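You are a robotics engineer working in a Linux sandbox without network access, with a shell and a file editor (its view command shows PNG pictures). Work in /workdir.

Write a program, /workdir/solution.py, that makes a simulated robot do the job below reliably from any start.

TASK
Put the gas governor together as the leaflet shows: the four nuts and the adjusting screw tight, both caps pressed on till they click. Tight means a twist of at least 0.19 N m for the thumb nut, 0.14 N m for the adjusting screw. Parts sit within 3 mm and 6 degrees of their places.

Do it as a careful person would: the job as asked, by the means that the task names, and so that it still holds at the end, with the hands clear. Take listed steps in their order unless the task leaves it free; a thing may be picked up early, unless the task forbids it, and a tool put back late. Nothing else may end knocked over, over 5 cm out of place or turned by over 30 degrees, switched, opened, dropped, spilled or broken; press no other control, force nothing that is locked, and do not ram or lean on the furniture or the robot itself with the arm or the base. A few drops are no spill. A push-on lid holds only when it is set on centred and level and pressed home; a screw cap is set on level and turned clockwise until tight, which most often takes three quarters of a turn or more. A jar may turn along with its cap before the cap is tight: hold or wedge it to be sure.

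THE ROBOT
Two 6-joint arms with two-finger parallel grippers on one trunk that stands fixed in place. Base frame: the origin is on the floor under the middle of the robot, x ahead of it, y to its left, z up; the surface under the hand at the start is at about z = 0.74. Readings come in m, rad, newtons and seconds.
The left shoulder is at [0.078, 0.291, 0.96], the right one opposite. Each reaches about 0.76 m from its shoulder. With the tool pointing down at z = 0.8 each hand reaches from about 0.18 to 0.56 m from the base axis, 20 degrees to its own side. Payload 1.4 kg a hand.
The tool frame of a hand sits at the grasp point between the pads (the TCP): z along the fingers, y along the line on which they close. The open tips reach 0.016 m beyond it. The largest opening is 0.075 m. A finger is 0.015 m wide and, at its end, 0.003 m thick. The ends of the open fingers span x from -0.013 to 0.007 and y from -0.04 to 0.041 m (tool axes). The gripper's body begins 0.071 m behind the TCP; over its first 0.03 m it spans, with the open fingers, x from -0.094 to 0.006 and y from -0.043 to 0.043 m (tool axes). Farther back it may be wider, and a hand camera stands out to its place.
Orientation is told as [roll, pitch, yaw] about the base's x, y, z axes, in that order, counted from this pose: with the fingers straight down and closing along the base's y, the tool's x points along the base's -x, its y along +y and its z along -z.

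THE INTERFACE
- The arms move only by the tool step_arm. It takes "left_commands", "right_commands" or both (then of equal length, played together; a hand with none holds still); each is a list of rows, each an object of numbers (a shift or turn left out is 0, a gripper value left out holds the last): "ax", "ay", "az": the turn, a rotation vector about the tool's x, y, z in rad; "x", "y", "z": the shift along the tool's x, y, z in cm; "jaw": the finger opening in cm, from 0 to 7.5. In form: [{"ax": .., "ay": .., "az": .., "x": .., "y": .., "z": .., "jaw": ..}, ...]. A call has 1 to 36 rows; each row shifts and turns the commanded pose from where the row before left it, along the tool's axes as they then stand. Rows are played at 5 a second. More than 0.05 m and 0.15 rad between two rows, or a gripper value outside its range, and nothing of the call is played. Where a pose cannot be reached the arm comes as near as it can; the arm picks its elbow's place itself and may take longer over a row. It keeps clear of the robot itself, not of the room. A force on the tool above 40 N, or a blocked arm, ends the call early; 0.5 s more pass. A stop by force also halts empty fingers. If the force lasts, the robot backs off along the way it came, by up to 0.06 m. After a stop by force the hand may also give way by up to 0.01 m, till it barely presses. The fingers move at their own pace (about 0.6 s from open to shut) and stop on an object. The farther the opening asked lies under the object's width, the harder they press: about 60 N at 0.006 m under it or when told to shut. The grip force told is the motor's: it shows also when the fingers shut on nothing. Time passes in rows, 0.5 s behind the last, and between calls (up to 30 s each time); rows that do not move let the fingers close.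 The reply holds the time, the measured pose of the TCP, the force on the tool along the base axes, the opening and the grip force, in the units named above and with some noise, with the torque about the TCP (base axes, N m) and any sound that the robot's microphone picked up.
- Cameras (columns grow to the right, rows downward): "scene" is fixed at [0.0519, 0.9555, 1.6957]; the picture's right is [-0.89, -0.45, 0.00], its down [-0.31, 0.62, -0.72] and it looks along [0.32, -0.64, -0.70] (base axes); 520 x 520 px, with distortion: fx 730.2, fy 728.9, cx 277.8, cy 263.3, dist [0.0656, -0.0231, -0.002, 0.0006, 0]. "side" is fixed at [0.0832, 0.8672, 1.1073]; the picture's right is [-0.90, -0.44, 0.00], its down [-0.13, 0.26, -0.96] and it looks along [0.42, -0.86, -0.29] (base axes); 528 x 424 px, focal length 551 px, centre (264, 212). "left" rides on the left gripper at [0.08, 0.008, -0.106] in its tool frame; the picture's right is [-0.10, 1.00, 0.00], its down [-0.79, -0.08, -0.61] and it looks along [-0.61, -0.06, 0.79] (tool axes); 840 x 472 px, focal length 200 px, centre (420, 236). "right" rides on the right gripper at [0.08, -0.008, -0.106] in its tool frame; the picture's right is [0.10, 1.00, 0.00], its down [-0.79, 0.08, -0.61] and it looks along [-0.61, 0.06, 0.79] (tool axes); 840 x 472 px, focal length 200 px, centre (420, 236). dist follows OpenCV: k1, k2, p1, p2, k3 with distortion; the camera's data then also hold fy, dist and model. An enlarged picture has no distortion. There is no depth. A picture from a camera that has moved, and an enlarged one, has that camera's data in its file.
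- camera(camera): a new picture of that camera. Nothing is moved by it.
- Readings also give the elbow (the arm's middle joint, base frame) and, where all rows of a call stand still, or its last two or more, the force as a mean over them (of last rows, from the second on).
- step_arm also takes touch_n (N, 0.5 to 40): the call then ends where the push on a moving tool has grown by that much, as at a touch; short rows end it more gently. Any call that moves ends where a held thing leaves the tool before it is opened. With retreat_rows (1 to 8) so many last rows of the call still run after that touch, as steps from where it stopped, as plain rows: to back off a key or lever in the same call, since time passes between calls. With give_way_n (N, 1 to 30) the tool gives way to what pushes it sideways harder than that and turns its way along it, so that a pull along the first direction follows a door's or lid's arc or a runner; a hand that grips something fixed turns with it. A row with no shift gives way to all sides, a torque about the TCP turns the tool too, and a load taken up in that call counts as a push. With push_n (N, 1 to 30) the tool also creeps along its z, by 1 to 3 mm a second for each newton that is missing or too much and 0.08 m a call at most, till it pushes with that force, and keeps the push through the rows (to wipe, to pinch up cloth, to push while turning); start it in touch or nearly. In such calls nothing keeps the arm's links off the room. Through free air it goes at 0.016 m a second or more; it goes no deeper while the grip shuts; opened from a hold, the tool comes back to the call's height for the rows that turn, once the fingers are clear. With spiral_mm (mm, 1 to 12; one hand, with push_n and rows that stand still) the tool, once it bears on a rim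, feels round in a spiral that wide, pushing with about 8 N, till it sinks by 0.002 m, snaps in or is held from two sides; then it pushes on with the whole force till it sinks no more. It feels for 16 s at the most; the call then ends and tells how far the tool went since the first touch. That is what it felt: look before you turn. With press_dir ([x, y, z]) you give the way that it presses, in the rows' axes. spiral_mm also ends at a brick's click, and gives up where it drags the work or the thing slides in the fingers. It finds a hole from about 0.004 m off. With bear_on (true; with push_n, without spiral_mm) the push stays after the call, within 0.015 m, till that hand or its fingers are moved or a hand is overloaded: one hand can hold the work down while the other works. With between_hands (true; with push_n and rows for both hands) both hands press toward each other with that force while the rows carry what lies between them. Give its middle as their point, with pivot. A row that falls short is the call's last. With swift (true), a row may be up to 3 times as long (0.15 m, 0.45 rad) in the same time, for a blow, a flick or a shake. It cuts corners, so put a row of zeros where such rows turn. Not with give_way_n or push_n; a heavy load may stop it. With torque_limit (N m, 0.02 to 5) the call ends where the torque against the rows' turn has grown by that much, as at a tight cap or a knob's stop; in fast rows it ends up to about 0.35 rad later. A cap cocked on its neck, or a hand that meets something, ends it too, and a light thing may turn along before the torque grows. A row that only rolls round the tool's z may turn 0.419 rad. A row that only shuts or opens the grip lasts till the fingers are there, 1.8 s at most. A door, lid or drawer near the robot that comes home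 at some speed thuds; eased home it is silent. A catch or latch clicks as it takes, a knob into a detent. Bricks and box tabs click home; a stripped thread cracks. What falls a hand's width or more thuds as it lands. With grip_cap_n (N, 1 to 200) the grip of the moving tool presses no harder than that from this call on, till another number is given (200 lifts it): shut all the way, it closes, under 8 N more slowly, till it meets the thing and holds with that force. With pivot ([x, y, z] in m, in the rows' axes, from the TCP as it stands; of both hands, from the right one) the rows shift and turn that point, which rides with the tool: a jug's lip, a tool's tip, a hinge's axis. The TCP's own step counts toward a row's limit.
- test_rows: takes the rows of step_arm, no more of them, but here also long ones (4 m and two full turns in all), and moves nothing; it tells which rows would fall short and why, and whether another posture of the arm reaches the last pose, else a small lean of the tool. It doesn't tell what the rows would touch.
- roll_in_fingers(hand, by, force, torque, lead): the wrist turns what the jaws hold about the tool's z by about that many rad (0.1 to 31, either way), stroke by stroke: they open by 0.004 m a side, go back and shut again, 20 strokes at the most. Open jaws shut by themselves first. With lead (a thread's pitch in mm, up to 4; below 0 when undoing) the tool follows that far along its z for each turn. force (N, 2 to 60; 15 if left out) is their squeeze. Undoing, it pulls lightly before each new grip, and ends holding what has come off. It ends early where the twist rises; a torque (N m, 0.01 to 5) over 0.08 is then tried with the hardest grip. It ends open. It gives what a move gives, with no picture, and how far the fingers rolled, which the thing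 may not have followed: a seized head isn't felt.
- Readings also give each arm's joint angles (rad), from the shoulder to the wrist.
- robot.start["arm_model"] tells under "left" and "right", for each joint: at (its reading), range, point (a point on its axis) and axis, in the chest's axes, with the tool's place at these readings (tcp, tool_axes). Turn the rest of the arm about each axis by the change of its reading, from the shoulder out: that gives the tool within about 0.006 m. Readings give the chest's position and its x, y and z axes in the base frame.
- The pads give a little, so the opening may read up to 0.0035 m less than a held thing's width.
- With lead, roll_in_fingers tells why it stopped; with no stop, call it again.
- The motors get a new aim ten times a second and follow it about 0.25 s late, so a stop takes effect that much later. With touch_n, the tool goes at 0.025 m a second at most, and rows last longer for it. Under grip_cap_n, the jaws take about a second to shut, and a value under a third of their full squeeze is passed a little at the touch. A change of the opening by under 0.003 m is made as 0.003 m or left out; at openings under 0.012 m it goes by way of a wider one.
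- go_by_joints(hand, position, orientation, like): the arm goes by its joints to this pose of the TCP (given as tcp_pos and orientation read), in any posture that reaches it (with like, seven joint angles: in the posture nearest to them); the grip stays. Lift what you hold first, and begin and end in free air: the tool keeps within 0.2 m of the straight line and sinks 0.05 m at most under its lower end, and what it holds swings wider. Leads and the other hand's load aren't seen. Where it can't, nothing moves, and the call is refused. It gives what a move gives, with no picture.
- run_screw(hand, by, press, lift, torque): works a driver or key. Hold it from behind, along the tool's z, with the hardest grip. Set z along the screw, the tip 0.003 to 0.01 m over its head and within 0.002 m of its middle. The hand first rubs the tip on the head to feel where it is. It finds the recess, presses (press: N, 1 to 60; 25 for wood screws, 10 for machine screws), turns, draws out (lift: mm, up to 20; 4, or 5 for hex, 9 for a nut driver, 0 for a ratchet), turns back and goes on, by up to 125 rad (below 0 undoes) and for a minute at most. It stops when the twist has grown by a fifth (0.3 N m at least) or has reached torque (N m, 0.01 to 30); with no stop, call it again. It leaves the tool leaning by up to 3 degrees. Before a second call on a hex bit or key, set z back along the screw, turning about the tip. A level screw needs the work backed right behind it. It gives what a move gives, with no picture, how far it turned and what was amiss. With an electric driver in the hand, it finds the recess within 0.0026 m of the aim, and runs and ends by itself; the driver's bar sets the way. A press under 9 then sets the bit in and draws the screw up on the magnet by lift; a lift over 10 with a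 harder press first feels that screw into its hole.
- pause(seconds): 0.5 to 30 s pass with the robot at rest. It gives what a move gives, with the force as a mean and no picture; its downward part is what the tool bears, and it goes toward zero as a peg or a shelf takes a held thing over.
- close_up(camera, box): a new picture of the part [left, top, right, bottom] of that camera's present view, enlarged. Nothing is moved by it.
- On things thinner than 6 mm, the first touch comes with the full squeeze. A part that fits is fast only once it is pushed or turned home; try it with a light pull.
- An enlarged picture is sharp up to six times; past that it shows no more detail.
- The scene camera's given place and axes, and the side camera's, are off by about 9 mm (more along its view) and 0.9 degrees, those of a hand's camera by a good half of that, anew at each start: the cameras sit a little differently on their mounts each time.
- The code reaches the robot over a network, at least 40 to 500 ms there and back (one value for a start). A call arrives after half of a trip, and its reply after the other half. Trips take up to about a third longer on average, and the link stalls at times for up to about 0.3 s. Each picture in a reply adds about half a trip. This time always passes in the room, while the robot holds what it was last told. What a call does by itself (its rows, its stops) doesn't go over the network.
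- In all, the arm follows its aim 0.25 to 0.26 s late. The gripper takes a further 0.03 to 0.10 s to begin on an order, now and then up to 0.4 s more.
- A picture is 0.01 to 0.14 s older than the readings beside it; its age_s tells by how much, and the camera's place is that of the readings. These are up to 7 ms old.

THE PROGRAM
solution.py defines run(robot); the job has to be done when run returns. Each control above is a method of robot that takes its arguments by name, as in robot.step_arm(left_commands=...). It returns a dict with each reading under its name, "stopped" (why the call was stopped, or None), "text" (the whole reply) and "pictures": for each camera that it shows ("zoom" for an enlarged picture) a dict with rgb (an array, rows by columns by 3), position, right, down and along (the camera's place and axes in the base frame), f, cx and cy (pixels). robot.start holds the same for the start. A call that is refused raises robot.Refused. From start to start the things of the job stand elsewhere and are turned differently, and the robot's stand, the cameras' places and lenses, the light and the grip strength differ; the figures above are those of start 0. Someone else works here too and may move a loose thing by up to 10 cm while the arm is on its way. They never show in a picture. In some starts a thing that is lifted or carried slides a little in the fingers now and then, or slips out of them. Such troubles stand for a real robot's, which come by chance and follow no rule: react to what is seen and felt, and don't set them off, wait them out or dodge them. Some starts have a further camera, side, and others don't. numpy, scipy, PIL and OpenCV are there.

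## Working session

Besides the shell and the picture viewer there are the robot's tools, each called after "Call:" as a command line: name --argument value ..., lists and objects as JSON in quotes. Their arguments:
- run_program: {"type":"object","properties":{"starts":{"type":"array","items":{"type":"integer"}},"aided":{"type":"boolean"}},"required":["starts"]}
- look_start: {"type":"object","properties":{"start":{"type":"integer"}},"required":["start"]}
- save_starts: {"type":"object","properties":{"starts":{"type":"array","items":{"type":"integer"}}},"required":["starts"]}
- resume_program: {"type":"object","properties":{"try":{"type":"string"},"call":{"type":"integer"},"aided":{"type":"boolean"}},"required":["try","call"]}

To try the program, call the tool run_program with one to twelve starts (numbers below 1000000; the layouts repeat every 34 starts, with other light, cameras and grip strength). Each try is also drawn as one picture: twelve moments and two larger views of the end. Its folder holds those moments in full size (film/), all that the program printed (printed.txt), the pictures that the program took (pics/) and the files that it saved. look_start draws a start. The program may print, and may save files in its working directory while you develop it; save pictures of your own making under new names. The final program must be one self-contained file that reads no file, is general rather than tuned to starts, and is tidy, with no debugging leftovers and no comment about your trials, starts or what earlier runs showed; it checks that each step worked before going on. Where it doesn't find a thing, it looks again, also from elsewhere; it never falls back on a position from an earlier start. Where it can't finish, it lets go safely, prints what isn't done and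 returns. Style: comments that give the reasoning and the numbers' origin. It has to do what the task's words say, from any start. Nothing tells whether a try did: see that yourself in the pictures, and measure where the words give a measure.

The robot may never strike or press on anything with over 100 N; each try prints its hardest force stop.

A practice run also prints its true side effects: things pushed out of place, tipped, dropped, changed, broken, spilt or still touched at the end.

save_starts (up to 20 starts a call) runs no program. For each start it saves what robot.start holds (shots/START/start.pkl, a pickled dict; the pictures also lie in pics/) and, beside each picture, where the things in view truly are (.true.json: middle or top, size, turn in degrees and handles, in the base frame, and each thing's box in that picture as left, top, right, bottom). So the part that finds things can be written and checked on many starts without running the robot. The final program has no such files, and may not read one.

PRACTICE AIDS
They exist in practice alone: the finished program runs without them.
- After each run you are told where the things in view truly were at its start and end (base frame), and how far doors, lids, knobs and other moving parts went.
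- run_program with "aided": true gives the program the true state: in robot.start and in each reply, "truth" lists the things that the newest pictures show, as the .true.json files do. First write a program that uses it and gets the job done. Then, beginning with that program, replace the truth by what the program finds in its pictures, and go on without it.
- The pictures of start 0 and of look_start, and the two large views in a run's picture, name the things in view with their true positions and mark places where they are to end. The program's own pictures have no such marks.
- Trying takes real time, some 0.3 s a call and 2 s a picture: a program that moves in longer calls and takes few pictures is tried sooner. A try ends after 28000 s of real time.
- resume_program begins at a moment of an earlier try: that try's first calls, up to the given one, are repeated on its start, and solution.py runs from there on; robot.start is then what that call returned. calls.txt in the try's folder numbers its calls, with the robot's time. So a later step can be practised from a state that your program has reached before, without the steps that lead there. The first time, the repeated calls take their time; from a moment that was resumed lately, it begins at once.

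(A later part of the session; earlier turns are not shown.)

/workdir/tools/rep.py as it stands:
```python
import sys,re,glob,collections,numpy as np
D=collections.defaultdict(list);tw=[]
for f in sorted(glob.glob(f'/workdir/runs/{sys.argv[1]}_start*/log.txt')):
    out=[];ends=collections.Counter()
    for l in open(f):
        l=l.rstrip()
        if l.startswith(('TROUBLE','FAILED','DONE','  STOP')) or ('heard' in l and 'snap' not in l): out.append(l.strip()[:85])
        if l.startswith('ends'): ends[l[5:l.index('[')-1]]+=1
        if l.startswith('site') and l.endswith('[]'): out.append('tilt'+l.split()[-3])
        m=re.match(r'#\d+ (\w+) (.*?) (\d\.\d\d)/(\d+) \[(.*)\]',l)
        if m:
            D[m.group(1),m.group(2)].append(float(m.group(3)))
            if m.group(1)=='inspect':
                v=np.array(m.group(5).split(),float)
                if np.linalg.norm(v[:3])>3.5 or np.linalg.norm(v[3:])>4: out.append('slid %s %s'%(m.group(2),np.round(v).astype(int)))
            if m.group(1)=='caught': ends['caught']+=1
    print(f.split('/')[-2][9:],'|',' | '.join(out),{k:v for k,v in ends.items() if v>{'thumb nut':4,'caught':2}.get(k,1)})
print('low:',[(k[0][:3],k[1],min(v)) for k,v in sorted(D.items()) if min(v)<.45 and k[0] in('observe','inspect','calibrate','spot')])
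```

Call:
run_program --starts '[20,21,22,23,24,25,26,27,28,29,30,31]'

```text
start 20: the program ran to its end; ended at 1904 s after 1378 calls; force stops 0; side effects: none; picture: runs/063_start20/film.png
truly, at the start (base frame, m): governor body middle [0.595, 0.141, 0.775], turned -85.0 degrees; filter ring middle [0.466, 0.394, 0.756], turned 134.0 degrees; valve spindle middle [0.708, 0.087, 0.762], turned 127.0 degrees; diaphragm middle [0.4, 0.182, 0.75], turned -147.0 degrees; spring middle [0.63, 0.26, 0.759], turned 54.0 degrees; spring button middle [0.7, 0.319, 0.747], turned -37.0 degrees; governor cover middle [0.498, -0.026, 0.775], turned -89.0 degrees; thumb nut middle [0.471, 0.312, 0.746], turned -175.0 degrees; thumb nut middle [0.355, 0.053, 0.746], turned 82.0 degrees; thumb nut middle [0.381, -0.103, 0.746], turned -55.0 degrees; thumb nut middle [0.371, -0.052, 0.746], turned 172.0 degrees; adjusting screw middle [0.485, -0.119, 0.752], turned 52.0 degrees; dust cap middle [0.567, -0.19, 0.753], turned 138.0 degrees; test point cap middle [0.526, 0.246, 0.749], turned 94.0 degrees; swirl disc middle [0.545, 0.77, 0.791], turned -90.0 degrees
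truly, at the end (base frame, m): governor body middle [0.395, 0.48, 0.775], turned 29.0 degrees; filter ring middle [0.394, 0.48, 0.768], turned 150.0 degrees; valve spindle middle [0.394, 0.479, 0.774], turned 174.0 degrees; diaphragm middle [0.394, 0.479, 0.796], turned -62.0 degrees; spring middle [0.394, 0.48, 0.819], turned 75.0 degrees; spring button middle [0.395, 0.48, 0.84], turned -12.0 degrees; governor cover middle [0.394, 0.48, 0.823], turned -62.0 degrees; thumb nut middle [0.379, 0.427, 0.8], turned 83.0 degrees; thumb nut middle [0.41, 0.533, 0.8], turned 160.0 degrees; thumb nut middle [0.447, 0.465, 0.8], turned -159.0 degrees; thumb nut middle [0.342, 0.496, 0.8], turned -109.0 degrees; adjusting screw middle [0.394, 0.48, 0.861], turned -142.0 degrees; dust cap middle [0.394, 0.48, 0.865], turned -120.0 degrees; test point cap middle [0.451, 0.511, 0.792], turned 83.0 degrees

start 21: the program ran to its end; ended at 2136 s after 1513 calls; force stops 0; side effects: none; picture: runs/063_start21/film.png
truly, at the start (base frame, m): governor body middle [0.442, 0.208, 0.775], turned 99.0 degrees; filter ring middle [0.646, 0.512, 0.756], turned 27.0 degrees; valve spindle middle [0.532, 0.471, 0.762], turned 118.0 degrees; diaphragm middle [0.583, 0.336, 0.75], turned -91.0 degrees; spring middle [0.59, 0.449, 0.759], turned 58.0 degrees; spring button middle [0.427, 0.326, 0.747], turned -177.0 degrees; governor cover middle [0.506, 0.028, 0.775], turned 64.0 degrees; thumb nut middle [0.568, 0.177, 0.746], turned -99.0 degrees; thumb nut middle [0.381, -0.062, 0.746], turned 147.0 degrees; thumb nut middle [0.631, -0.058, 0.746], turned 97.0 degrees; thumb nut middle [0.563, -0.144, 0.746], turned 125.0 degrees; adjusting screw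 middle [0.651, -0.164, 0.752], turned -156.0 degrees; dust cap middle [0.396, 0.068, 0.753], turned 167.0 degrees; test point cap middle [0.379, 0.466, 0.749], turned -34.0 degrees; swirl disc middle [0.495, 0.82, 0.791], turned -90.0 degrees
truly, at the end (base frame, m): governor body middle [0.432, 0.209, 0.775], turned -14.0 degrees; filter ring middle [0.431, 0.209, 0.768], turned 18.0 degrees; valve spindle middle [0.432, 0.209, 0.774], turned -24.0 degrees; diaphragm middle [0.431, 0.209, 0.796], turned -104.0 degrees; spring middle [0.431, 0.208, 0.819], turned 25.0 degrees; spring button middle [0.431, 0.208, 0.84], turned 161.0 degrees; governor cover middle [0.431, 0.209, 0.823], turned 76.0 degrees; thumb nut middle [0.384, 0.181, 0.8], turned 169.0 degrees; thumb nut middle [0.479, 0.237, 0.8], turned -75.0 degrees; thumb nut middle [0.46, 0.161, 0.8], turned 75.0 degrees; thumb nut middle [0.403, 0.256, 0.8], turned -117.0 degrees; adjusting screw middle [0.431, 0.209, 0.861], turned -94.0 degrees; dust cap middle [0.431, 0.209, 0.864], turned -175.0 degrees; test point cap middle [0.494, 0.193, 0.792], turned -76.0 degrees

start 22: the program ran to its end; ended at 2059 s after 1385 calls; force stops 0; side effects: none; picture: runs/063_start22/film.png
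truly, at the start (base frame, m): governor body middle [0.532, -0.023, 0.775], turned -180.0 degrees; filter ring middle [0.469, -0.129, 0.756], turned 147.0 degrees; valve spindle middle [0.638, 0.255, 0.762], turned -63.0 degrees; diaphragm middle [0.534, 0.152, 0.75], turned 12.0 degrees; spring middle [0.524, 0.283, 0.759], turned -50.0 degrees; spring button middle [0.47, 0.28, 0.747], turned -54.0 degrees; governor cover middle [0.588, -0.223, 0.775], turned 90.0 degrees; thumb nut middle [0.432, 0.08, 0.746], turned -114.0 degrees; thumb nut middle [0.364, 0.141, 0.746], turned -16.0 degrees; thumb nut middle [0.413, 0.012, 0.746], turned 45.0 degrees; thumb nut middle [0.355, -0.138, 0.746], turned 121.0 degrees; adjusting screw middle [0.327, -0.082, 0.752], turned -65.0 degrees; dust cap middle [0.419, -0.248, 0.753], turned -166.0 degrees; test point cap middle [0.369, 0.063, 0.749], turned 11.0 degrees; swirl disc middle [0.495, 0.62, 0.791], turned -90.0 degrees; swirl disc rest middle [0.495, 0.62, 0.745], turned -90.0 degrees
truly, at the end (base frame, m): governor body middle [0.361, 0.292, 0.775], turned 88.0 degrees; filter ring middle [0.36, 0.292, 0.768], turned -98.0 degrees; valve spindle middle [0.36, 0.292, 0.774], turned -48.0 degrees; diaphragm middle [0.361, 0.292, 0.796], turned -2.0 degrees; spring middle [0.36, 0.292, 0.819], turned 7.0 degrees; spring button middle [0.36, 0.292, 0.84], turned -57.0 degrees; governor cover middle [0.361, 0.292, 0.823], turned 178.0 degrees; thumb nut middle [0.399, 0.251, 0.8], turned -159.0 degrees; thumb nut middle [0.324, 0.332, 0.8], turned 75.0 degrees; thumb nut middle [0.321, 0.254, 0.8], turned -29.0 degrees; thumb nut middle [0.402, 0.329, 0.8], turned -164.0 degrees; adjusting screw middle [0.361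, 0.292, 0.861], turned 43.0 degrees; dust cap middle [0.361, 0.292, 0.864], turned -80.0 degrees; test point cap middle [0.364, 0.356, 0.792], turned 132.0 degrees; swirl disc middle [0.495, 0.62, 0.791], turned -90.0 degrees; swirl disc rest middle [0.495, 0.62, 0.745], turned -90.0 degrees

start 23: the program ran to its end; ended at 2007 s after 1470 calls; force stops 0; side effects: none; picture: runs/063_start23/film.png
truly, at the start (base frame, m): governor body middle [0.478, 0.17, 0.775], turned -92.0 degrees; filter ring middle [0.281, 0.233, 0.756], turned -116.0 degrees; valve spindle middle [0.451, 0.32, 0.762], turned 150.0 degrees; diaphragm middle [0.434, 0.567, 0.75], turned 68.0 degrees; spring middle [0.459, 0.432, 0.759], turned 2.0 degrees; spring button middle [0.322, 0.373, 0.747], turned -57.0 degrees; governor cover middle [0.487, 0.0, 0.775], turned 17.0 degrees; thumb nut middle [0.324, 0.159, 0.746], turned 72.0 degrees; thumb nut middle [0.363, 0.216, 0.746], turned 25.0 degrees; thumb nut middle [0.396, -0.162, 0.746], turned -13.0 degrees; thumb nut middle [0.372, 0.064, 0.746], turned -22.0 degrees; adjusting screw middle [0.263, -0.041, 0.752], turned -179.0 degrees; dust cap middle [0.592, 0.224, 0.753], turned 77.0 degrees; test point cap middle [0.359, 0.425, 0.749], turned 78.0 degrees
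truly, at the end (base frame, m): governor body middle [0.317, -0.035, 0.775], turned 90.0 degrees; filter ring middle [0.316, -0.035, 0.768], turned -124.0 degrees; valve spindle middle [0.316, -0.035, 0.774], turned 94.0 degrees; diaphragm middle [0.317, -0.034, 0.796], turned 90.0 degrees; spring middle [0.317, -0.034, 0.819], turned -70.0 degrees; spring button middle [0.317, -0.035, 0.84], turned -129.0 degrees; governor cover middle [0.317, -0.034, 0.823], turned 90.0 degrees; thumb nut middle [0.278, -0.074, 0.8], turned -33.0 degrees; thumb nut middle [0.356, 0.004, 0.8], turned 32.0 degrees; thumb nut middle [0.278, 0.004, 0.8], turned 26.0 degrees; thumb nut middle [0.356, -0.074, 0.8], turned 157.0 degrees; adjusting screw middle [0.317, -0.034, 0.861], turned 157.0 degrees; dust cap middle [0.317, -0.034, 0.864], turned 34.0 degrees; test point cap middle [0.317, 0.029, 0.792], turned 9.0 degrees

start 24: the program ran to its end; ended at 254 s after 129 calls; force stops 0; side effects: none; picture: runs/063_start24/film.png
truly, at the start (base frame, m): governor body middle [0.39, 0.018, 0.775], turned -59.0 degrees; filter ring middle [0.197, 0.456, 0.756], turned -123.0 degrees; valve spindle middle [0.269, 0.367, 0.762], turned 47.0 degrees; diaphragm middle [0.322, 0.572, 0.75], turned 154.0 degrees; spring middle [0.239, 0.126, 0.759], turned -90.0 degrees; spring button middle [0.412, 0.318, 0.747], turned -47.0 degrees; governor cover middle [0.537, 0.185, 0.775], turned -63.0 degrees; thumb nut middle [0.208, 0.068, 0.746], turned -143.0 degrees; thumb nut middle [0.61, -0.076, 0.746], turned 95.0 degrees; thumb nut middle [0.661, 0.059, 0.746], turned 109.0 degrees; thumb nut middle [0.439, 0.274, 0.746], turned -157.0 degrees; adjusting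 screw middle [0.411, 0.142, 0.752], turned -78.0 degrees; dust cap middle [0.493, -0.055, 0.753], turned 132.0 degrees; test point cap middle [0.215, 0.372, 0.749], turned 82.0 degrees; governor leaflet middle [0.59, 0.41, 0.873], turned -41.0 degrees
truly, at the end (base frame, m): governor body middle [0.39, 0.018, 0.775], turned -59.0 degrees; filter ring middle [0.197, 0.456, 0.756], turned -123.0 degrees; valve spindle middle [0.269, 0.367, 0.762], turned 47.0 degrees; diaphragm middle [0.322, 0.572, 0.75], turned 154.0 degrees; spring middle [0.239, 0.126, 0.759], turned -90.0 degrees; spring button middle [0.412, 0.318, 0.747], turned -47.0 degrees; governor cover middle [0.537, 0.185, 0.775], turned -63.0 degrees; thumb nut middle [0.208, 0.068, 0.746], turned -143.0 degrees; thumb nut middle [0.61, -0.076, 0.746], turned 95.0 degrees; thumb nut middle [0.661, 0.059, 0.746], turned 109.0 degrees; thumb nut middle [0.439, 0.274, 0.746], turned -157.0 degrees; adjusting screw middle [0.411, 0.142, 0.752], turned -78.0 degrees; dust cap middle [0.493, -0.055, 0.753], turned 132.0 degrees; test point cap middle [0.215, 0.372, 0.749], turned 82.0 degrees; governor leaflet middle [0.59, 0.41, 0.873], turned -41.0 degrees; parts bin middle [0.269, 0.75, 0.8], turned -49.0 degrees

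start 25: the program ran to its end; ended at 2142 s after 1378 calls; force stops 0; side effects: none; picture: runs/063_start25/film.png
truly, at the start (base frame, m): governor body middle [0.351, 0.16, 0.775], turned 6.0 degrees; filter ring middle [0.587, 0.136, 0.756], turned -18.0 degrees; valve spindle middle [0.448, 0.37, 0.762], turned 74.0 degrees; diaphragm middle [0.547, 0.296, 0.75], turned -166.0 degrees; spring middle [0.472, 0.133, 0.759], turned 129.0 degrees; spring button middle [0.639, 0.473, 0.747], turned 85.0 degrees; governor cover middle [0.576, -0.012, 0.775], turned -84.0 degrees; thumb nut middle [0.298, -0.224, 0.746], turned -67.0 degrees; thumb nut middle [0.313, -0.013, 0.746], turned -161.0 degrees; thumb nut middle [0.464, 0.053, 0.746], turned 124.0 degrees; thumb nut middle [0.358, -0.06, 0.746], turned -158.0 degrees; adjusting screw middle [0.447, -0.016, 0.752], turned 54.0 degrees; dust cap middle [0.437, -0.153, 0.753], turned -178.0 degrees; test point cap middle [0.495, 0.493, 0.749], turned 170.0 degrees
truly, at the end (base frame, m): governor body middle [0.315, 0.058, 0.775], turned -3.0 degrees; filter ring middle [0.315, 0.058, 0.768], turned -66.0 degrees; valve spindle middle [0.315, 0.058, 0.774], turned 13.0 degrees; diaphragm middle [0.315, 0.058, 0.796], turned -93.0 degrees; spring middle [0.315, 0.058, 0.819], turned 101.0 degrees; spring button middle [0.315, 0.058, 0.84], turned 2.0 degrees; governor cover middle [0.315, 0.058, 0.823], turned -3.0 degrees; thumb nut middle [0.278, 0.099, 0.8], turned -23.0 degrees; thumb nut middle [0.356, 0.095, 0.8], turned -111.0 degrees; thumb nut middle [0.352, 0.017, 0.8], turned 130.0 degrees; thumb nut middle [0.274, 0.021, 0.8], turned 72.0 degrees; adjusting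 screw middle [0.315, 0.058, 0.861], turned 147.0 degrees; dust cap middle [0.315, 0.058, 0.864], turned -76.0 degrees; test point cap middle [0.379, 0.054, 0.792], turned -156.0 degrees; swirl disc middle [0.445, 0.77, 0.791], turned -90.0 degrees; swirl disc rest middle [0.445, 0.77, 0.745], turned -90.0 degrees

start 26: the program ran to its end; ended at 2829 s after 2023 calls; force stops 0; side effects: none; picture: runs/063_start26/film.png
truly, at the start (base frame, m): governor body middle [0.349, -0.011, 0.775], turned -37.0 degrees; filter ring middle [0.626, -0.013, 0.756], turned -155.0 degrees; valve spindle middle [0.46, -0.145, 0.762], turned 118.0 degrees; diaphragm middle [0.615, 0.162, 0.75], turned 28.0 degrees; spring middle [0.405, 0.063, 0.759], turned -76.0 degrees; spring button middle [0.488, -0.259, 0.747], turned 92.0 degrees; governor cover middle [0.366, -0.382, 0.775], turned -53.0 degrees; thumb nut middle [0.218, -0.25, 0.746], turned -11.0 degrees; thumb nut middle [0.533, -0.157, 0.746], turned 61.0 degrees; thumb nut middle [0.561, -0.257, 0.746], turned 102.0 degrees; thumb nut middle [0.433, -0.103, 0.746], turned -19.0 degrees; adjusting screw middle [0.147, -0.462, 0.752], turned -103.0 degrees; dust cap middle [0.402, -0.231, 0.753], turned -41.0 degrees; test point cap middle [0.543, -0.092, 0.749], turned -132.0 degrees; governor leaflet middle [0.648, -0.386, 0.873], turned -136.0 degrees; parts bin middle [0.396, -0.622, 0.8], turned -133.0 degrees
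truly, at the end (base frame, m): governor body middle [0.35, -0.009, 0.775], turned -41.0 degrees; filter ring middle [0.35, -0.009, 0.768], turned -146.0 degrees; valve spindle middle [0.35, -0.01, 0.774], turned -151.0 degrees; diaphragm middle [0.35, -0.009, 0.796], turned 49.0 degrees; spring middle [0.35, -0.009, 0.819], turned -94.0 degrees; spring button middle [0.35, -0.009, 0.84], turned 130.0 degrees; governor cover middle [0.35, -0.008, 0.823], turned 49.0 degrees; thumb nut middle [0.405, -0.005, 0.8], turned -61.0 degrees; thumb nut middle [0.346, 0.046, 0.8], turned -170.0 degrees; thumb nut middle [0.353, -0.064, 0.8], turned -95.0 degrees; thumb nut middle [0.295, -0.012, 0.8], turned 58.0 degrees; adjusting screw middle [0.147, -0.462, 0.752], turned -103.0 degrees; dust cap middle [0.402, -0.231, 0.753], turned -41.0 degrees; test point cap middle [0.543, -0.092, 0.749], turned -132.0 degrees; parts bin middle [0.396, -0.622, 0.8], turned -133.0 degrees; governor leaflet middle [0.654, -0.417, 0.873], turned -129.0 degrees

start 27: the program ran to its end; ended at 2428 s after 1457 calls; force stops 0; side effects: none; picture: runs/063_start27/film.png
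truly, at the start (base frame, m): governor body middle [0.565, 0.201, 0.775], turned 167.0 degrees; filter ring middle [0.589, 0.528, 0.756], turned -84.0 degrees; valve spindle middle [0.382, 0.127, 0.762], turned 130.0 degrees; diaphragm middle [0.494, 0.362, 0.75], turned -94.0 degrees; spring middle [0.308, 0.158, 0.759], turned -147.0 degrees; spring button middle [0.495, 0.566, 0.747], turned -74.0 degrees; governor cover middle [0.5, 0.005, 0.775], turned -12.0 degrees; thumb nut middle [0.325, -0.074, 0.746], turned 148.0 degrees; thumb nut middle [0.297, 0.07, 0.746], turned -13.0 degrees; thumb nut middle [0.656, -0.104, 0.746], turned -49.0 degrees; thumb nut middle [0.623, 0.028, 0.746], turned 11.0 degrees; adjusting screw middle [0.463, -0.101, 0.752], turned 23.0 degrees; dust cap middle [0.317, 0.003, 0.753], turned 74.0 degrees; test point cap middle [0.576, 0.374, 0.749], turned -113.0 degrees
truly, at the end (base frame, m): governor body middle [0.445, 0.208, 0.775], turned -16.0 degrees; filter ring middle [0.445, 0.208, 0.768], turned -122.0 degrees; valve spindle middle [0.445, 0.207, 0.774], turned 143.0 degrees; diaphragm middle [0.445, 0.208, 0.796], turned -16.0 degrees; spring middle [0.445, 0.208, 0.819], turned -131.0 degrees; spring button middle [0.445, 0.208, 0.84], turned -15.0 degrees; governor cover middle [0.446, 0.209, 0.823], turned -16.0 degrees; thumb nut middle [0.397, 0.181, 0.8], turned 57.0 degrees; thumb nut middle [0.493, 0.235, 0.8], turned 44.0 degrees; thumb nut middle [0.472, 0.16, 0.8], turned -35.0 degrees; thumb nut middle [0.418, 0.256, 0.8], turned 82.0 degrees; adjusting screw middle [0.446, 0.209, 0.861], turned 83.0 degrees; dust cap middle [0.446, 0.209, 0.864], turned 110.0 degrees; test point cap middle [0.507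, 0.191, 0.792], turned -33.0 degrees

start 28: the program ran to its end; ended at 2002 s after 1374 calls; force stops 0; side effects: none; picture: runs/063_start28/film.png
truly, at the start (base frame, m): governor body middle [0.323, -0.248, 0.775], turned -93.0 degrees; filter ring middle [0.527, -0.283, 0.756], turned -54.0 degrees; valve spindle middle [0.56, 0.029, 0.762], turned 121.0 degrees; diaphragm middle [0.424, 0.214, 0.75], turned -67.0 degrees; spring middle [0.404, -0.08, 0.759], turned -123.0 degrees; spring button middle [0.479, -0.056, 0.747], turned -131.0 degrees; governor cover middle [0.509, -0.402, 0.775], turned 66.0 degrees; thumb nut middle [0.664, -0.366, 0.746], turned -97.0 degrees; thumb nut middle [0.538, -0.123, 0.746], turned -87.0 degrees; thumb nut middle [0.595, -0.268, 0.746], turned -40.0 degrees; thumb nut middle [0.33, -0.032, 0.746], turned -173.0 degrees; adjusting screw middle [0.582, -0.07, 0.752], turned 59.0 degrees; dust cap middle [0.389, -0.393, 0.753], turned -132.0 degrees; test point cap middle [0.643, 0.225, 0.749], turned -57.0 degrees; swirl disc middle [0.495, 0.52, 0.791], turned -90.0 degrees; swirl disc rest middle [0.495, 0.52, 0.745], turned -90.0 degrees
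truly, at the end (base frame, m): governor body middle [0.323, -0.247, 0.775], turned -95.0 degrees; filter ring middle [0.323, -0.247, 0.768], turned 13.0 degrees; valve spindle middle [0.323, -0.247, 0.774], turned 60.0 degrees; diaphragm middle [0.323, -0.247, 0.796], turned -5.0 degrees; spring middle [0.322, -0.248, 0.819], turned -147.0 degrees; spring button middle [0.323, -0.247, 0.84], turned 132.0 degrees; governor cover middle [0.322, -0.247, 0.823], turned -5.0 degrees; thumb nut middle [0.281, -0.283, 0.8], turned -141.0 degrees; thumb nut middle [0.288, -0.205, 0.8], turned -145.0 degrees; thumb nut middle [0.365, -0.212, 0.8], turned -20.0 degrees; thumb nut middle [0.358, -0.289, 0.8], turned 60.0 degrees; adjusting screw middle [0.322, -0.247, 0.861], turned 47.0 degrees; dust cap middle [0.322, -0.247, 0.864], turned -105.0 degrees; test point cap middle [0.317, -0.311, 0.792], turned 126.0 degrees; swirl disc middle [0.495, 0.52, 0.791], turned -90.0 degrees; swirl disc rest middle [0.495, 0.52, 0.745], turned -90.0 degrees

start 29: the program ran to its end; ended at 1974 s after 1551 calls; force stops 0; side effects: none; picture: runs/063_start29/film.png
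truly, at the start (base frame, m): governor body middle [0.533, 0.083, 0.775], turned -179.0 degrees; filter ring middle [0.634, -0.03, 0.756], turned -70.0 degrees; valve spindle middle [0.335, 0.113, 0.762], turned -28.0 degrees; diaphragm middle [0.609, 0.396, 0.75], turned -15.0 degrees; spring middle [0.357, 0.314, 0.759], turned 48.0 degrees; spring button middle [0.681, 0.094, 0.747], turned 68.0 degrees; governor cover middle [0.522, -0.091, 0.775], turned 34.0 degrees; thumb nut middle [0.602, 0.183, 0.746], turned 74.0 degrees; thumb nut middle [0.415, 0.225, 0.746], turned 29.0 degrees; thumb nut middle [0.329, -0.14, 0.746], turned -178.0 degrees; thumb nut middle [0.399, -0.104, 0.746], turned -161.0 degrees; adjusting screw middle [0.515, -0.255, 0.752], turned 169.0 degrees; dust cap middle [0.355, -0.204, 0.753], turned -118.0 degrees; test point cap middle [0.498, 0.363, 0.749], turned -179.0 degrees
truly, at the end (base frame, m): governor body middle [0.354, 0.007, 0.775], turned 0.0 degrees; filter ring middle [0.353, 0.007, 0.768], turned -25.0 degrees; valve spindle middle [0.353, 0.007, 0.774], turned -42.0 degrees; diaphragm middle [0.353, 0.007, 0.796], turned 0.0 degrees; spring middle [0.354, 0.007, 0.819], turned -4.0 degrees; spring button middle [0.354, 0.007, 0.84], turned 21.0 degrees; governor cover middle [0.354, 0.007, 0.823], turned 0.0 degrees; thumb nut middle [0.393, -0.032, 0.8], turned -59.0 degrees; thumb nut middle [0.393, 0.046, 0.8], turned 37.0 degrees; thumb nut middle [0.315, -0.032, 0.8], turned -160.0 degrees; thumb nut middle [0.315, 0.046, 0.8], turned -100.0 degrees; adjusting screw middle [0.354, 0.007, 0.861], turned -93.0 degrees; dust cap middle [0.354, 0.007, 0.865], turned -93.0 degrees; test point cap middle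 [0.418, 0.007, 0.792], turned 173.0 degrees; swirl disc middle [0.495, 0.72, 0.791], turned -90.0 degrees; swirl disc rest middle [0.495, 0.72, 0.745], turned -90.0 degrees

start 30: the program ran to its end; ended at 3915 s after 3116 calls; force stops 0; side effects: none; picture: runs/063_start30/film.png
truly, at the start (base frame, m): governor body middle [0.404, 0.208, 0.775], turned 174.0 degrees; filter ring middle [0.218, 0.191, 0.756], turned 120.0 degrees; valve spindle middle [0.456, 0.559, 0.762], turned -87.0 degrees; diaphragm middle [0.389, 0.385, 0.75], turned -34.0 degrees; spring middle [0.5, 0.507, 0.759], turned 147.0 degrees; spring button middle [0.429, 0.501, 0.747], turned 52.0 degrees; governor cover middle [0.48, 0.06, 0.775], turned -180.0 degrees; thumb nut middle [0.317, -0.095, 0.746], turned 174.0 degrees; thumb nut middle [0.548, -0.136, 0.746], turned -14.0 degrees; thumb nut middle [0.381, -0.062, 0.746], turned 52.0 degrees; thumb nut middle [0.247, -0.074, 0.746], turned 117.0 degrees; adjusting screw middle [0.465, -0.071, 0.752], turned 161.0 degrees; dust cap middle [0.367, 0.093, 0.753], turned -145.0 degrees; test point cap middle [0.293, 0.112, 0.749], turned -171.0 degrees; governor leaflet middle [0.717, 0.21, 0.873], turned -90.0 degrees
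truly, at the end (base frame, m):

start 31: the program ran to its end; ended at 2314 s after 1438 calls; force stops 0; side effects: none; picture: runs/063_start31/film.png
truly, at the start (base frame, m): governor body middle [0.514, 0.176, 0.775], turned -80.0 degrees; filter ring middle [0.58, 0.471, 0.756], turned 2.0 degrees; valve spindle middle [0.4, 0.122, 0.762], turned 133.0 degrees; diaphragm middle [0.421, 0.392, 0.75], turned -135.0 degrees; spring middle [0.296, 0.254, 0.759], turned 8.0 degrees; spring button middle [0.405, 0.249, 0.747], turned -171.0 degrees; governor cover middle [0.585, -0.041, 0.775], turned 139.0 degrees; thumb nut middle [0.638, 0.2, 0.746], turned -52.0 degrees; thumb nut middle [0.298, -0.05, 0.746], turned -65.0 degrees; thumb nut middle [0.376, -0.08, 0.746], turned 19.0 degrees; thumb nut middle [0.445, -0.007, 0.746], turned -96.0 degrees; adjusting screw middle [0.337, -0.194, 0.752], turned -161.0 degrees; dust cap middle [0.48, -0.218, 0.753], turned 81.0 degrees; test point cap middle [0.651, 0.104, 0.749], turned 12.0 degrees
truly, at the end (base frame, m): governor body middle [0.34, 0.029, 0.775], turned -1.0 degrees; filter ring middle [0.34, 0.03, 0.768], turned -62.0 degrees; valve spindle middle [0.339, 0.029, 0.774], turned 112.0 degrees; diaphragm middle [0.339, 0.03, 0.796], turned 179.0 degrees; spring middle [0.339, 0.03, 0.819], turned -15.0 degrees; spring button middle [0.34, 0.03, 0.84], turned 148.0 degrees; governor cover middle [0.341, 0.03, 0.823], turned 179.0 degrees; thumb nut middle [0.378, -0.011, 0.8], turned -125.0 degrees; thumb nut middle [0.38, 0.067, 0.8], turned -128.0 degrees; thumb nut middle [0.3, -0.009, 0.8], turned 13.0 degrees; thumb nut middle [0.302, 0.069, 0.8], turned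 39.0 degrees; adjusting screw middle [0.341, 0.03, 0.861], turned -133.0 degrees; dust cap middle [0.34, 0.029, 0.865], turned 120.0 degrees; test point cap middle [0.404, 0.028, 0.792], turned 29.0 degrees; swirl disc middle [0.495, 0.77, 0.791], turned -90.0 degrees
```

```bash
cd /workdir; python3 tools/rep.py 063
```

```text
20 | tilt22 | slid spring [ 0  0 -5  0 21  0] | DONE 1898.2 real 2098 {'filter ring': 2}
21 | tilt0 | TROUBLE the cover is not where it was 690.1 | DONE 2129.3 real 2296 {}
22 | tilt30 | slid valve spindle [-4  1  0  1  2  0] | DONE 2052.3 real 2150 {}
23 | tilt0 | slid body [ 3 -2  3  0 -1  1] | STOP t652 stopped in row 4 (right hand): the held thing left the tool; the commanded  | TROUBLE the cover is not in the fingers 653.4 | TROUBLE the test point cap is not in the fingers 1761.7 | STOP t1762 stopped in row 1 (right hand): the held thing left the tool; the commanded | DONE 1999.3 real 2240 {'filter ring': 2, 'caught': 3}
24 | TROUBLE the filter ring could not be brought within reach 219.9 | TROUBLE the filter ring could not be brought within reach 219.9 | TROUBLE the filter ring could not be brought within reach 219.9 | TROUBLE the filter ring could not be brought within reach 219.9 | TROUBLE the filter ring could not be brought within reach 219.9 | TROUBLE the filter ring could not be brought within reach 219.9 | FAILED Trouble('the filter ring could not be brought within reach') 219.9 real 325 {}
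25 | tilt0 | DONE 2132.1 real 2284 {}
26 | TROUBLE the valve spindle is not where it was 412.9 | TROUBLE the thumb nut is not where it was 1027.9 | TROUBLE the thumb nut has moved 1224.9 | TROUBLE the thumb nut has moved 1408.3 | STOP t1815 stopped in row 5 (right hand): the held thing left the tool; the commanded | TROUBLE the thumb nut is not in the fingers 1816.5 | TROUBLE not found: adjusting screw 2825.0 | FAILED Trouble('not found: adjusting screw') 2825.0 real 2793 {}
27 | tilt0 | DONE 2420.1 real 2387 {'filter ring': 2}
28 | DONE 1995.6 real 2225 {'filter ring': 2}
29 | tilt0 | TROUBLE the valve spindle is not where it was 373.3 | DONE 1966.3 real 2172 {'filter ring': 3, 'spring button': 2}
30 | tilt0 | STOP t335 stopped in row 5 (left hand): the held thing left the tool; the commanded p | TROUBLE the filter ring is not in the fingers 335.8 | STOP t469 stopped in row 3 (left hand): the held thing left the tool; the commanded p | TROUBLE the valve spindle is not in the fingers 469.8 | >> t614 heard: thud | STOP t614 stopped in row 11 (left hand): the held thing left the tool; the commanded  | TROUBLE the valve spindle is not in the fingers 615.7 | STOP t742 stopped in row 4 (left hand): the held thing left the tool; the commanded p | TROUBLE the valve spindle is not in the fingers 742.7 | >> t1257 heard: thud | STOP t1257 stopped in row 4 (left hand): the held thing left the tool; the commanded  | TROUBLE the thumb nut is not in the fingers 1258.0 | slid thumb nut [-1 -1  7 -2  0  0] | STOP t1846 stopped in row 1 (left hand): the held thing left the tool; the commanded  | TROUBLE the thumb nut is not in the fingers 1852.0 | TROUBLE the thumb nut does not go in 2351.1 | TROUBLE the thumb nut does not go in 2835.4 | TROUBLE the thumb nut does not go in 3323.0 | >> t3351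 heard: thud | STOP t3351 stopped in row 9 (left hand): the held thing left the tool; the commanded  | TROUBLE the thumb nut is not in the fingers 3352.1 | TROUBLE the thumb nut does not go in 3895.5 | FAILED Trouble('the thumb nut does not go in') 3895.5 real 3996 {'thumb nut': 95}
31 | tilt0 | >> t949 heard: thud | STOP t949 stopped in row 5 (left hand): the held thing left the tool; the commanded p | TROUBLE the thumb nut is not in the fingers 950.6 | DONE 2304.5 real 2298 {}
low: [('ins', 'body', 0.23), ('obs', 'body', 0.38), ('obs', 'cover', 0.08), ('obs', 'spring', 0.42), ('obs', 'thumb nut', 0.29), ('obs', 'valve spindle', 0.03), ('spo', 'body', 0.27)]
```

View /workdir/runs/063_start26/film.png

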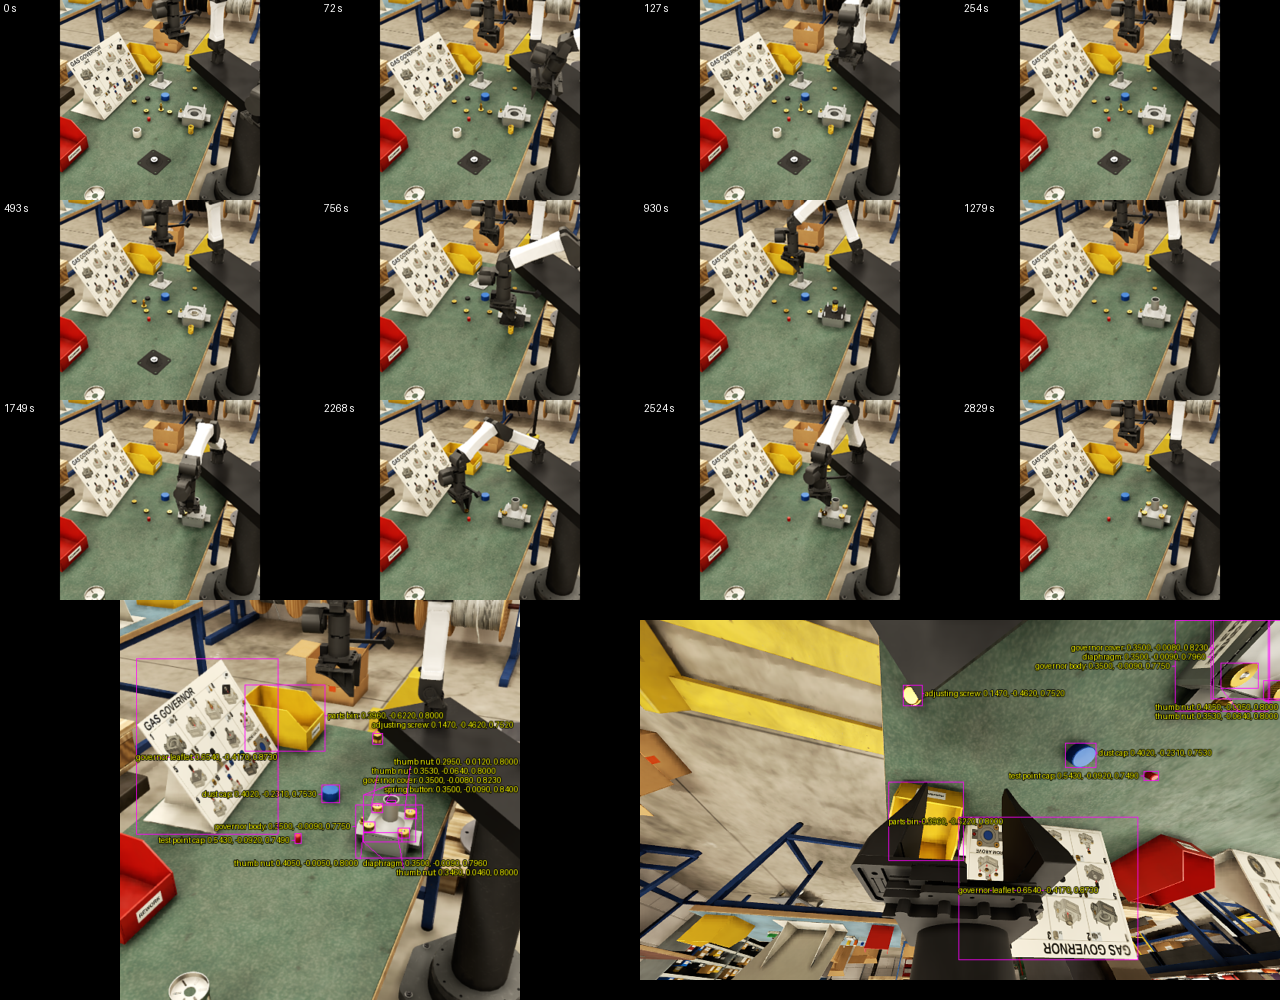

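```bash
cd /workdir; grep -v "^  sink\|observe body\|^twists\|inspect\|^ends\| lower " runs/063_start26/log.txt | awk '/STEP cover/{p=1} p' | cut -c1-150 | head -90
```

```text
STEP cover 921.9
#116 observe cover 0.79/400 [-1.07  0.74 -0.85  0.10]
#117 observe cover 0.79/392 [-0.92 -0.37  0.30 -0.03]
t942 r shut p [ 364.89 -381.93  791.63] F [-0.30 -0.60  0.50] w35.2 g59 
#127 sight cover 0.76/380 [-0.03  0.16 48.32 48.00  0.37]
STEP thumb nut 1009.8
shift thumb nut [ 219.18 -252.55] [410.00  85.00] 0 0 left 48
#128 observe thumb nut 0.35/143 [ -5.45 -11.03  10.93  -0.00]
#129 observe thumb nut 0.33/143 [ -9.31 -15.33  10.03   0.00]
TROUBLE the thumb nut is not where it was 1027.9
#130 examine thumb nut 0.51/153 [ 220.30 -251.56  740.56    0.01    0.19    0.51]
surveyed 1084.6 [('body', [348.0, -9.0]), ('thumb nut', [570.0, -256.0]), ('thumb nut', [220.0, -252.0]), ('thumb nut', [540.0, -153.0]), ('thumb nut'
#131 examine adjusting screw 0.10/185 [727.28 523.28 740.19   0.15   0.10   0.12]
#132 examine thumb nut 0.10/158 [652.07 447.46 740.10   0.03   0.09   0.10]
#133 examine dust cap 0.15/162 [ 422.26 -513.94  741.47    0.32    0.15    0.16]
surveyed 1148.7 [('body', [348.0, -9.0]), ('thumb nut', [570.0, -256.0]), ('thumb nut', [220.0, -252.0]), ('thumb nut', [540.0, -153.0]), ('thumb nut'
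#134 examine adjusting screw 0.03/141 [373.12  48.31 739.74   0.01   0.02   0.03]
#135 examine dust cap 0.13/163 [ 423.35 -515.03  743.06    0.40    0.13    0.14]
surveyed 1209.7 [('body', [348.0, -9.0]), ('thumb nut', [570.0, -256.0]), ('thumb nut', [220.0, -252.0]), ('thumb nut', [540.0, -153.0]), ('thumb nut'
STEP thumb nut 1209.7
shift thumb nut [ 220.30 -251.56] [410.00  85.00] 0 0 left 48
#136 observe thumb nut 0.29/143 [ -6.87 -13.19  10.49  -0.00]
#137 observe thumb nut 0.35/143 [ -5.50 -11.84  10.89  -0.00]
TROUBLE the thumb nut has moved 1224.9
surveyed 1274.5 [('body', [348.0, -9.0]), ('thumb nut', [570.0, -256.0]), ('thumb nut', [215.0, -263.0]), ('thumb nut', [540.0, -153.0]), ('thumb nut'
#138 examine test point cap 0.69/84 [549.31 -87.88 739.75   0.69   0.20   0.69]
#139 examine dust cap 0.15/162 [ 423.92 -514.72  741.42    0.05    0.15    0.16]
surveyed 1335.5 [('body', [348.0, -9.0]), ('thumb nut', [570.0, -256.0]), ('thumb nut', [215.0, -263.0]), ('thumb nut', [540.0, -153.0]), ('thumb nut'
#140 examine adjusting screw 0.06/45 [357.61  33.10 740.11   0.01   0.03   0.06]
#141 examine dust cap 0.14/162 [ 424.15 -514.72  742.91    0.17    0.14    0.17]
surveyed 1397.4 [('body', [348.0, -9.0]), ('thumb nut', [570.0, -256.0]), ('thumb nut', [215.0, -263.0]), ('thumb nut', [540.0, -153.0]), ('thumb nut'
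STEP thumb nut 1397.4
shift thumb nut [ 214.89 -263.29] [ 320.00 -170.00] 0 0 right -30
#142 observe thumb nut 0.36/131 [-2.13 10.90 -4.79  0.00]
#143 observe thumb nut 0.30/132 [-2.66 10.70 -2.51 -0.00]
TROUBLE the thumb nut has moved 1408.3
surveyed 1453.2 [('body', [348.0, -9.0]), ('thumb nut', [570.0, -256.0]), ('thumb nut', [213.0, -252.0]), ('thumb nut', [540.0, -153.0]), ('thumb nut'
#144 examine thumb nut 0.10/157 [652.31 446.30 740.01   0.03   0.09   0.10]
#145 examine adjusting screw 0.10/185 [727.05 521.16 741.03   0.06   0.11   0.12]
#146 examine test point cap 0.17/84 [ 427.97 -536.56  740.23    0.06    0.14    0.17]
surveyed 1516.6 [('body', [348.0, -9.0]), ('thumb nut', [570.0, -256.0]), ('thumb nut', [213.0, -252.0]), ('thumb nut', [540.0, -153.0]), ('thumb nut'
#147 examine adjusting screw 0.04/139 [373.17  48.05 740.41   0.05   0.04   0.10]
#148 examine dust cap 0.14/162 [ 424.77 -517.51  740.69    0.47    0.14    0.15]
#149 examine dust cap 0.19/163 [ 455.48 -544.75  752.32    0.19    0.13    0.19]
surveyed 1582.6 [('body', [348.0, -9.0]), ('thumb nut', [570.0, -256.0]), ('thumb nut', [213.0, -252.0]), ('thumb nut', [540.0, -153.0]), ('thumb nut'
STEP thumb nut 1582.6
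shift thumb nut [ 212.76 -252.41] [ 320.00 -170.00] 0 0 right -30
#150 observe thumb nut 0.58/148 [ 0.47 -0.72 -4.02 -0.00]
#151 observe thumb nut 0.59/149 [-0.20  0.47 -0.83 -0.00]
t1601 r shut p [ 218.82 -253.00  762.26] F [ 0.70 -0.50  0.80] w22.7 g29 
#154 observe thumb nut 0.58/145 [-0.31 -0.35  0.81 -0.00]
#155 observe thumb nut 0.75/155 [-0.20 -2.32 -1.54 -0.00]
#156 observe thumb nut 0.75/155 [-0.22  0.42 -0.06 -0.00]
t1635 r shut p [ 316.87 -172.86  759.23] F [1.00 0.60 0.40] w23.0 g28 
#164 sight thumb nut 0.77/149 [38.95 38.77 59.62 60.00  0.22]
#170 sight thumb nut 0.75/152 [38.93 38.91 53.50 54.00  0.14]
STEP thumb nut 1791.6
#171 observe thumb nut 0.80/155 [-1.44 -1.32 -0.79 -0.00]
#172 observe thumb nut 0.77/155 [-0.53  0.85  0.66 -0.00]
t1810 r shut p [ 431.40 -101.85  759.05] F [-0.70  0.00 -0.20] w22.6 g28 
  STOP t1815 stopped in row 5 (right hand): the held thing left the tool; the commanded pose is now the measured one
TROUBLE the thumb nut is not in the fingers 1816.5
#174 examine thumb nut 0.63/156 [ 427.91 -107.22  738.63    0.11    0.40    0.63]
surveyed 1869.7 [('body', [349.0, -8.0]), ('thumb nut', [570.0, -256.0]), ('thumb nut', [540.0, -153.0]), ('adjusting screw', None), ('dust cap', [402
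#175 examine dust cap 0.11/165 [710.12 515.05 739.91   0.10   0.11   0.11]
#176 examine dust cap 0.15/163 [ 425.97 -516.37  738.88    0.19    0.15    0.17]
surveyed 1934.2 [('body', [349.0, -8.0]), ('thumb nut', [570.0, -256.0]), ('thumb nut', [540.0, -153.0]), ('adjusting screw', None), ('dust cap', [402
#177 examine dust cap 0.02/135 [342.80  63.23 739.69   0.04   0.01   0.02]
#178 examine dust cap 0.15/162 [ 423.62 -515.26  743.65    0.31    0.15    0.16]
surveyed 1997.0 [('body', [349.0, -8.0]), ('thumb nut', [570.0, -256.0]), ('thumb nut', [540.0, -153.0]), ('adjusting screw', None), ('dust cap', [402
STEP thumb nut 1997.0
#179 observe thumb nut 0.78/155 [-3.13 -1.26 -0.61 -0.00]
#180 observe thumb nut 0.77/155 [-0.88  1.44  0.37 -0.00]
t2017 r shut p [ 424.49 -106.44  759.59] F [-1.50 -0.70  0.20] w22.7 g28 
#188 sight thumb nut 0.69/156 [-39.21 -39.44  60.44  60.00   0.35]
#195 sight thumb nut 0.74/155 [-39.42 -39.57  54.09  54.00   0.66]
STEP thumb nut 2244.5
#196 observe thumb nut 0.74/155 [-5.95 -2.99 -1.08 -0.00]
#197 observe thumb nut 0.70/156 [-0.50 -0.31  0.60 -0.00]
t2268 r shut p [ 533.89 -155.12  759.67] F [-1.10 -0.60 -0.40] w22.6 g27 
#206 sight thumb nut 0.73/152 [-39.19  38.80  60.66  60.00   0.98]
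#212 sight thumb nut 0.70/152 [-39.08  38.83  54.66  54.00   0.68]
STEP thumb nut 2439.9
#213 observe thumb nut 0.78/130 [-6.59  1.68 -0.58  0.00]
#214 observe thumb nut 0.75/156 [ 1.62  1.50  0.39 -0.00]
t2460 r shut p [ 564.91 -252.82  759.67] F [-1.70 -1.30 -0.60] w23.0 g27 
#222 sight thumb nut 0.76/155 [ 39.14 -39.46  60.07  60.00   0.47]
#229 sight thumb nut 0.71/153 [ 39.15 -39.64  54.06  54.00   0.62]
surveyed 2710.6 [('body', [346.0, -8.0]), ('adjusting screw', None), ('dust cap', [402.0, -233.0]), ('test point cap', [546.0, -89.0])]
#230 examine dust cap 0.05/162 [ 291.48 -517.72  742.15    0.05    0.04    0.05]
```

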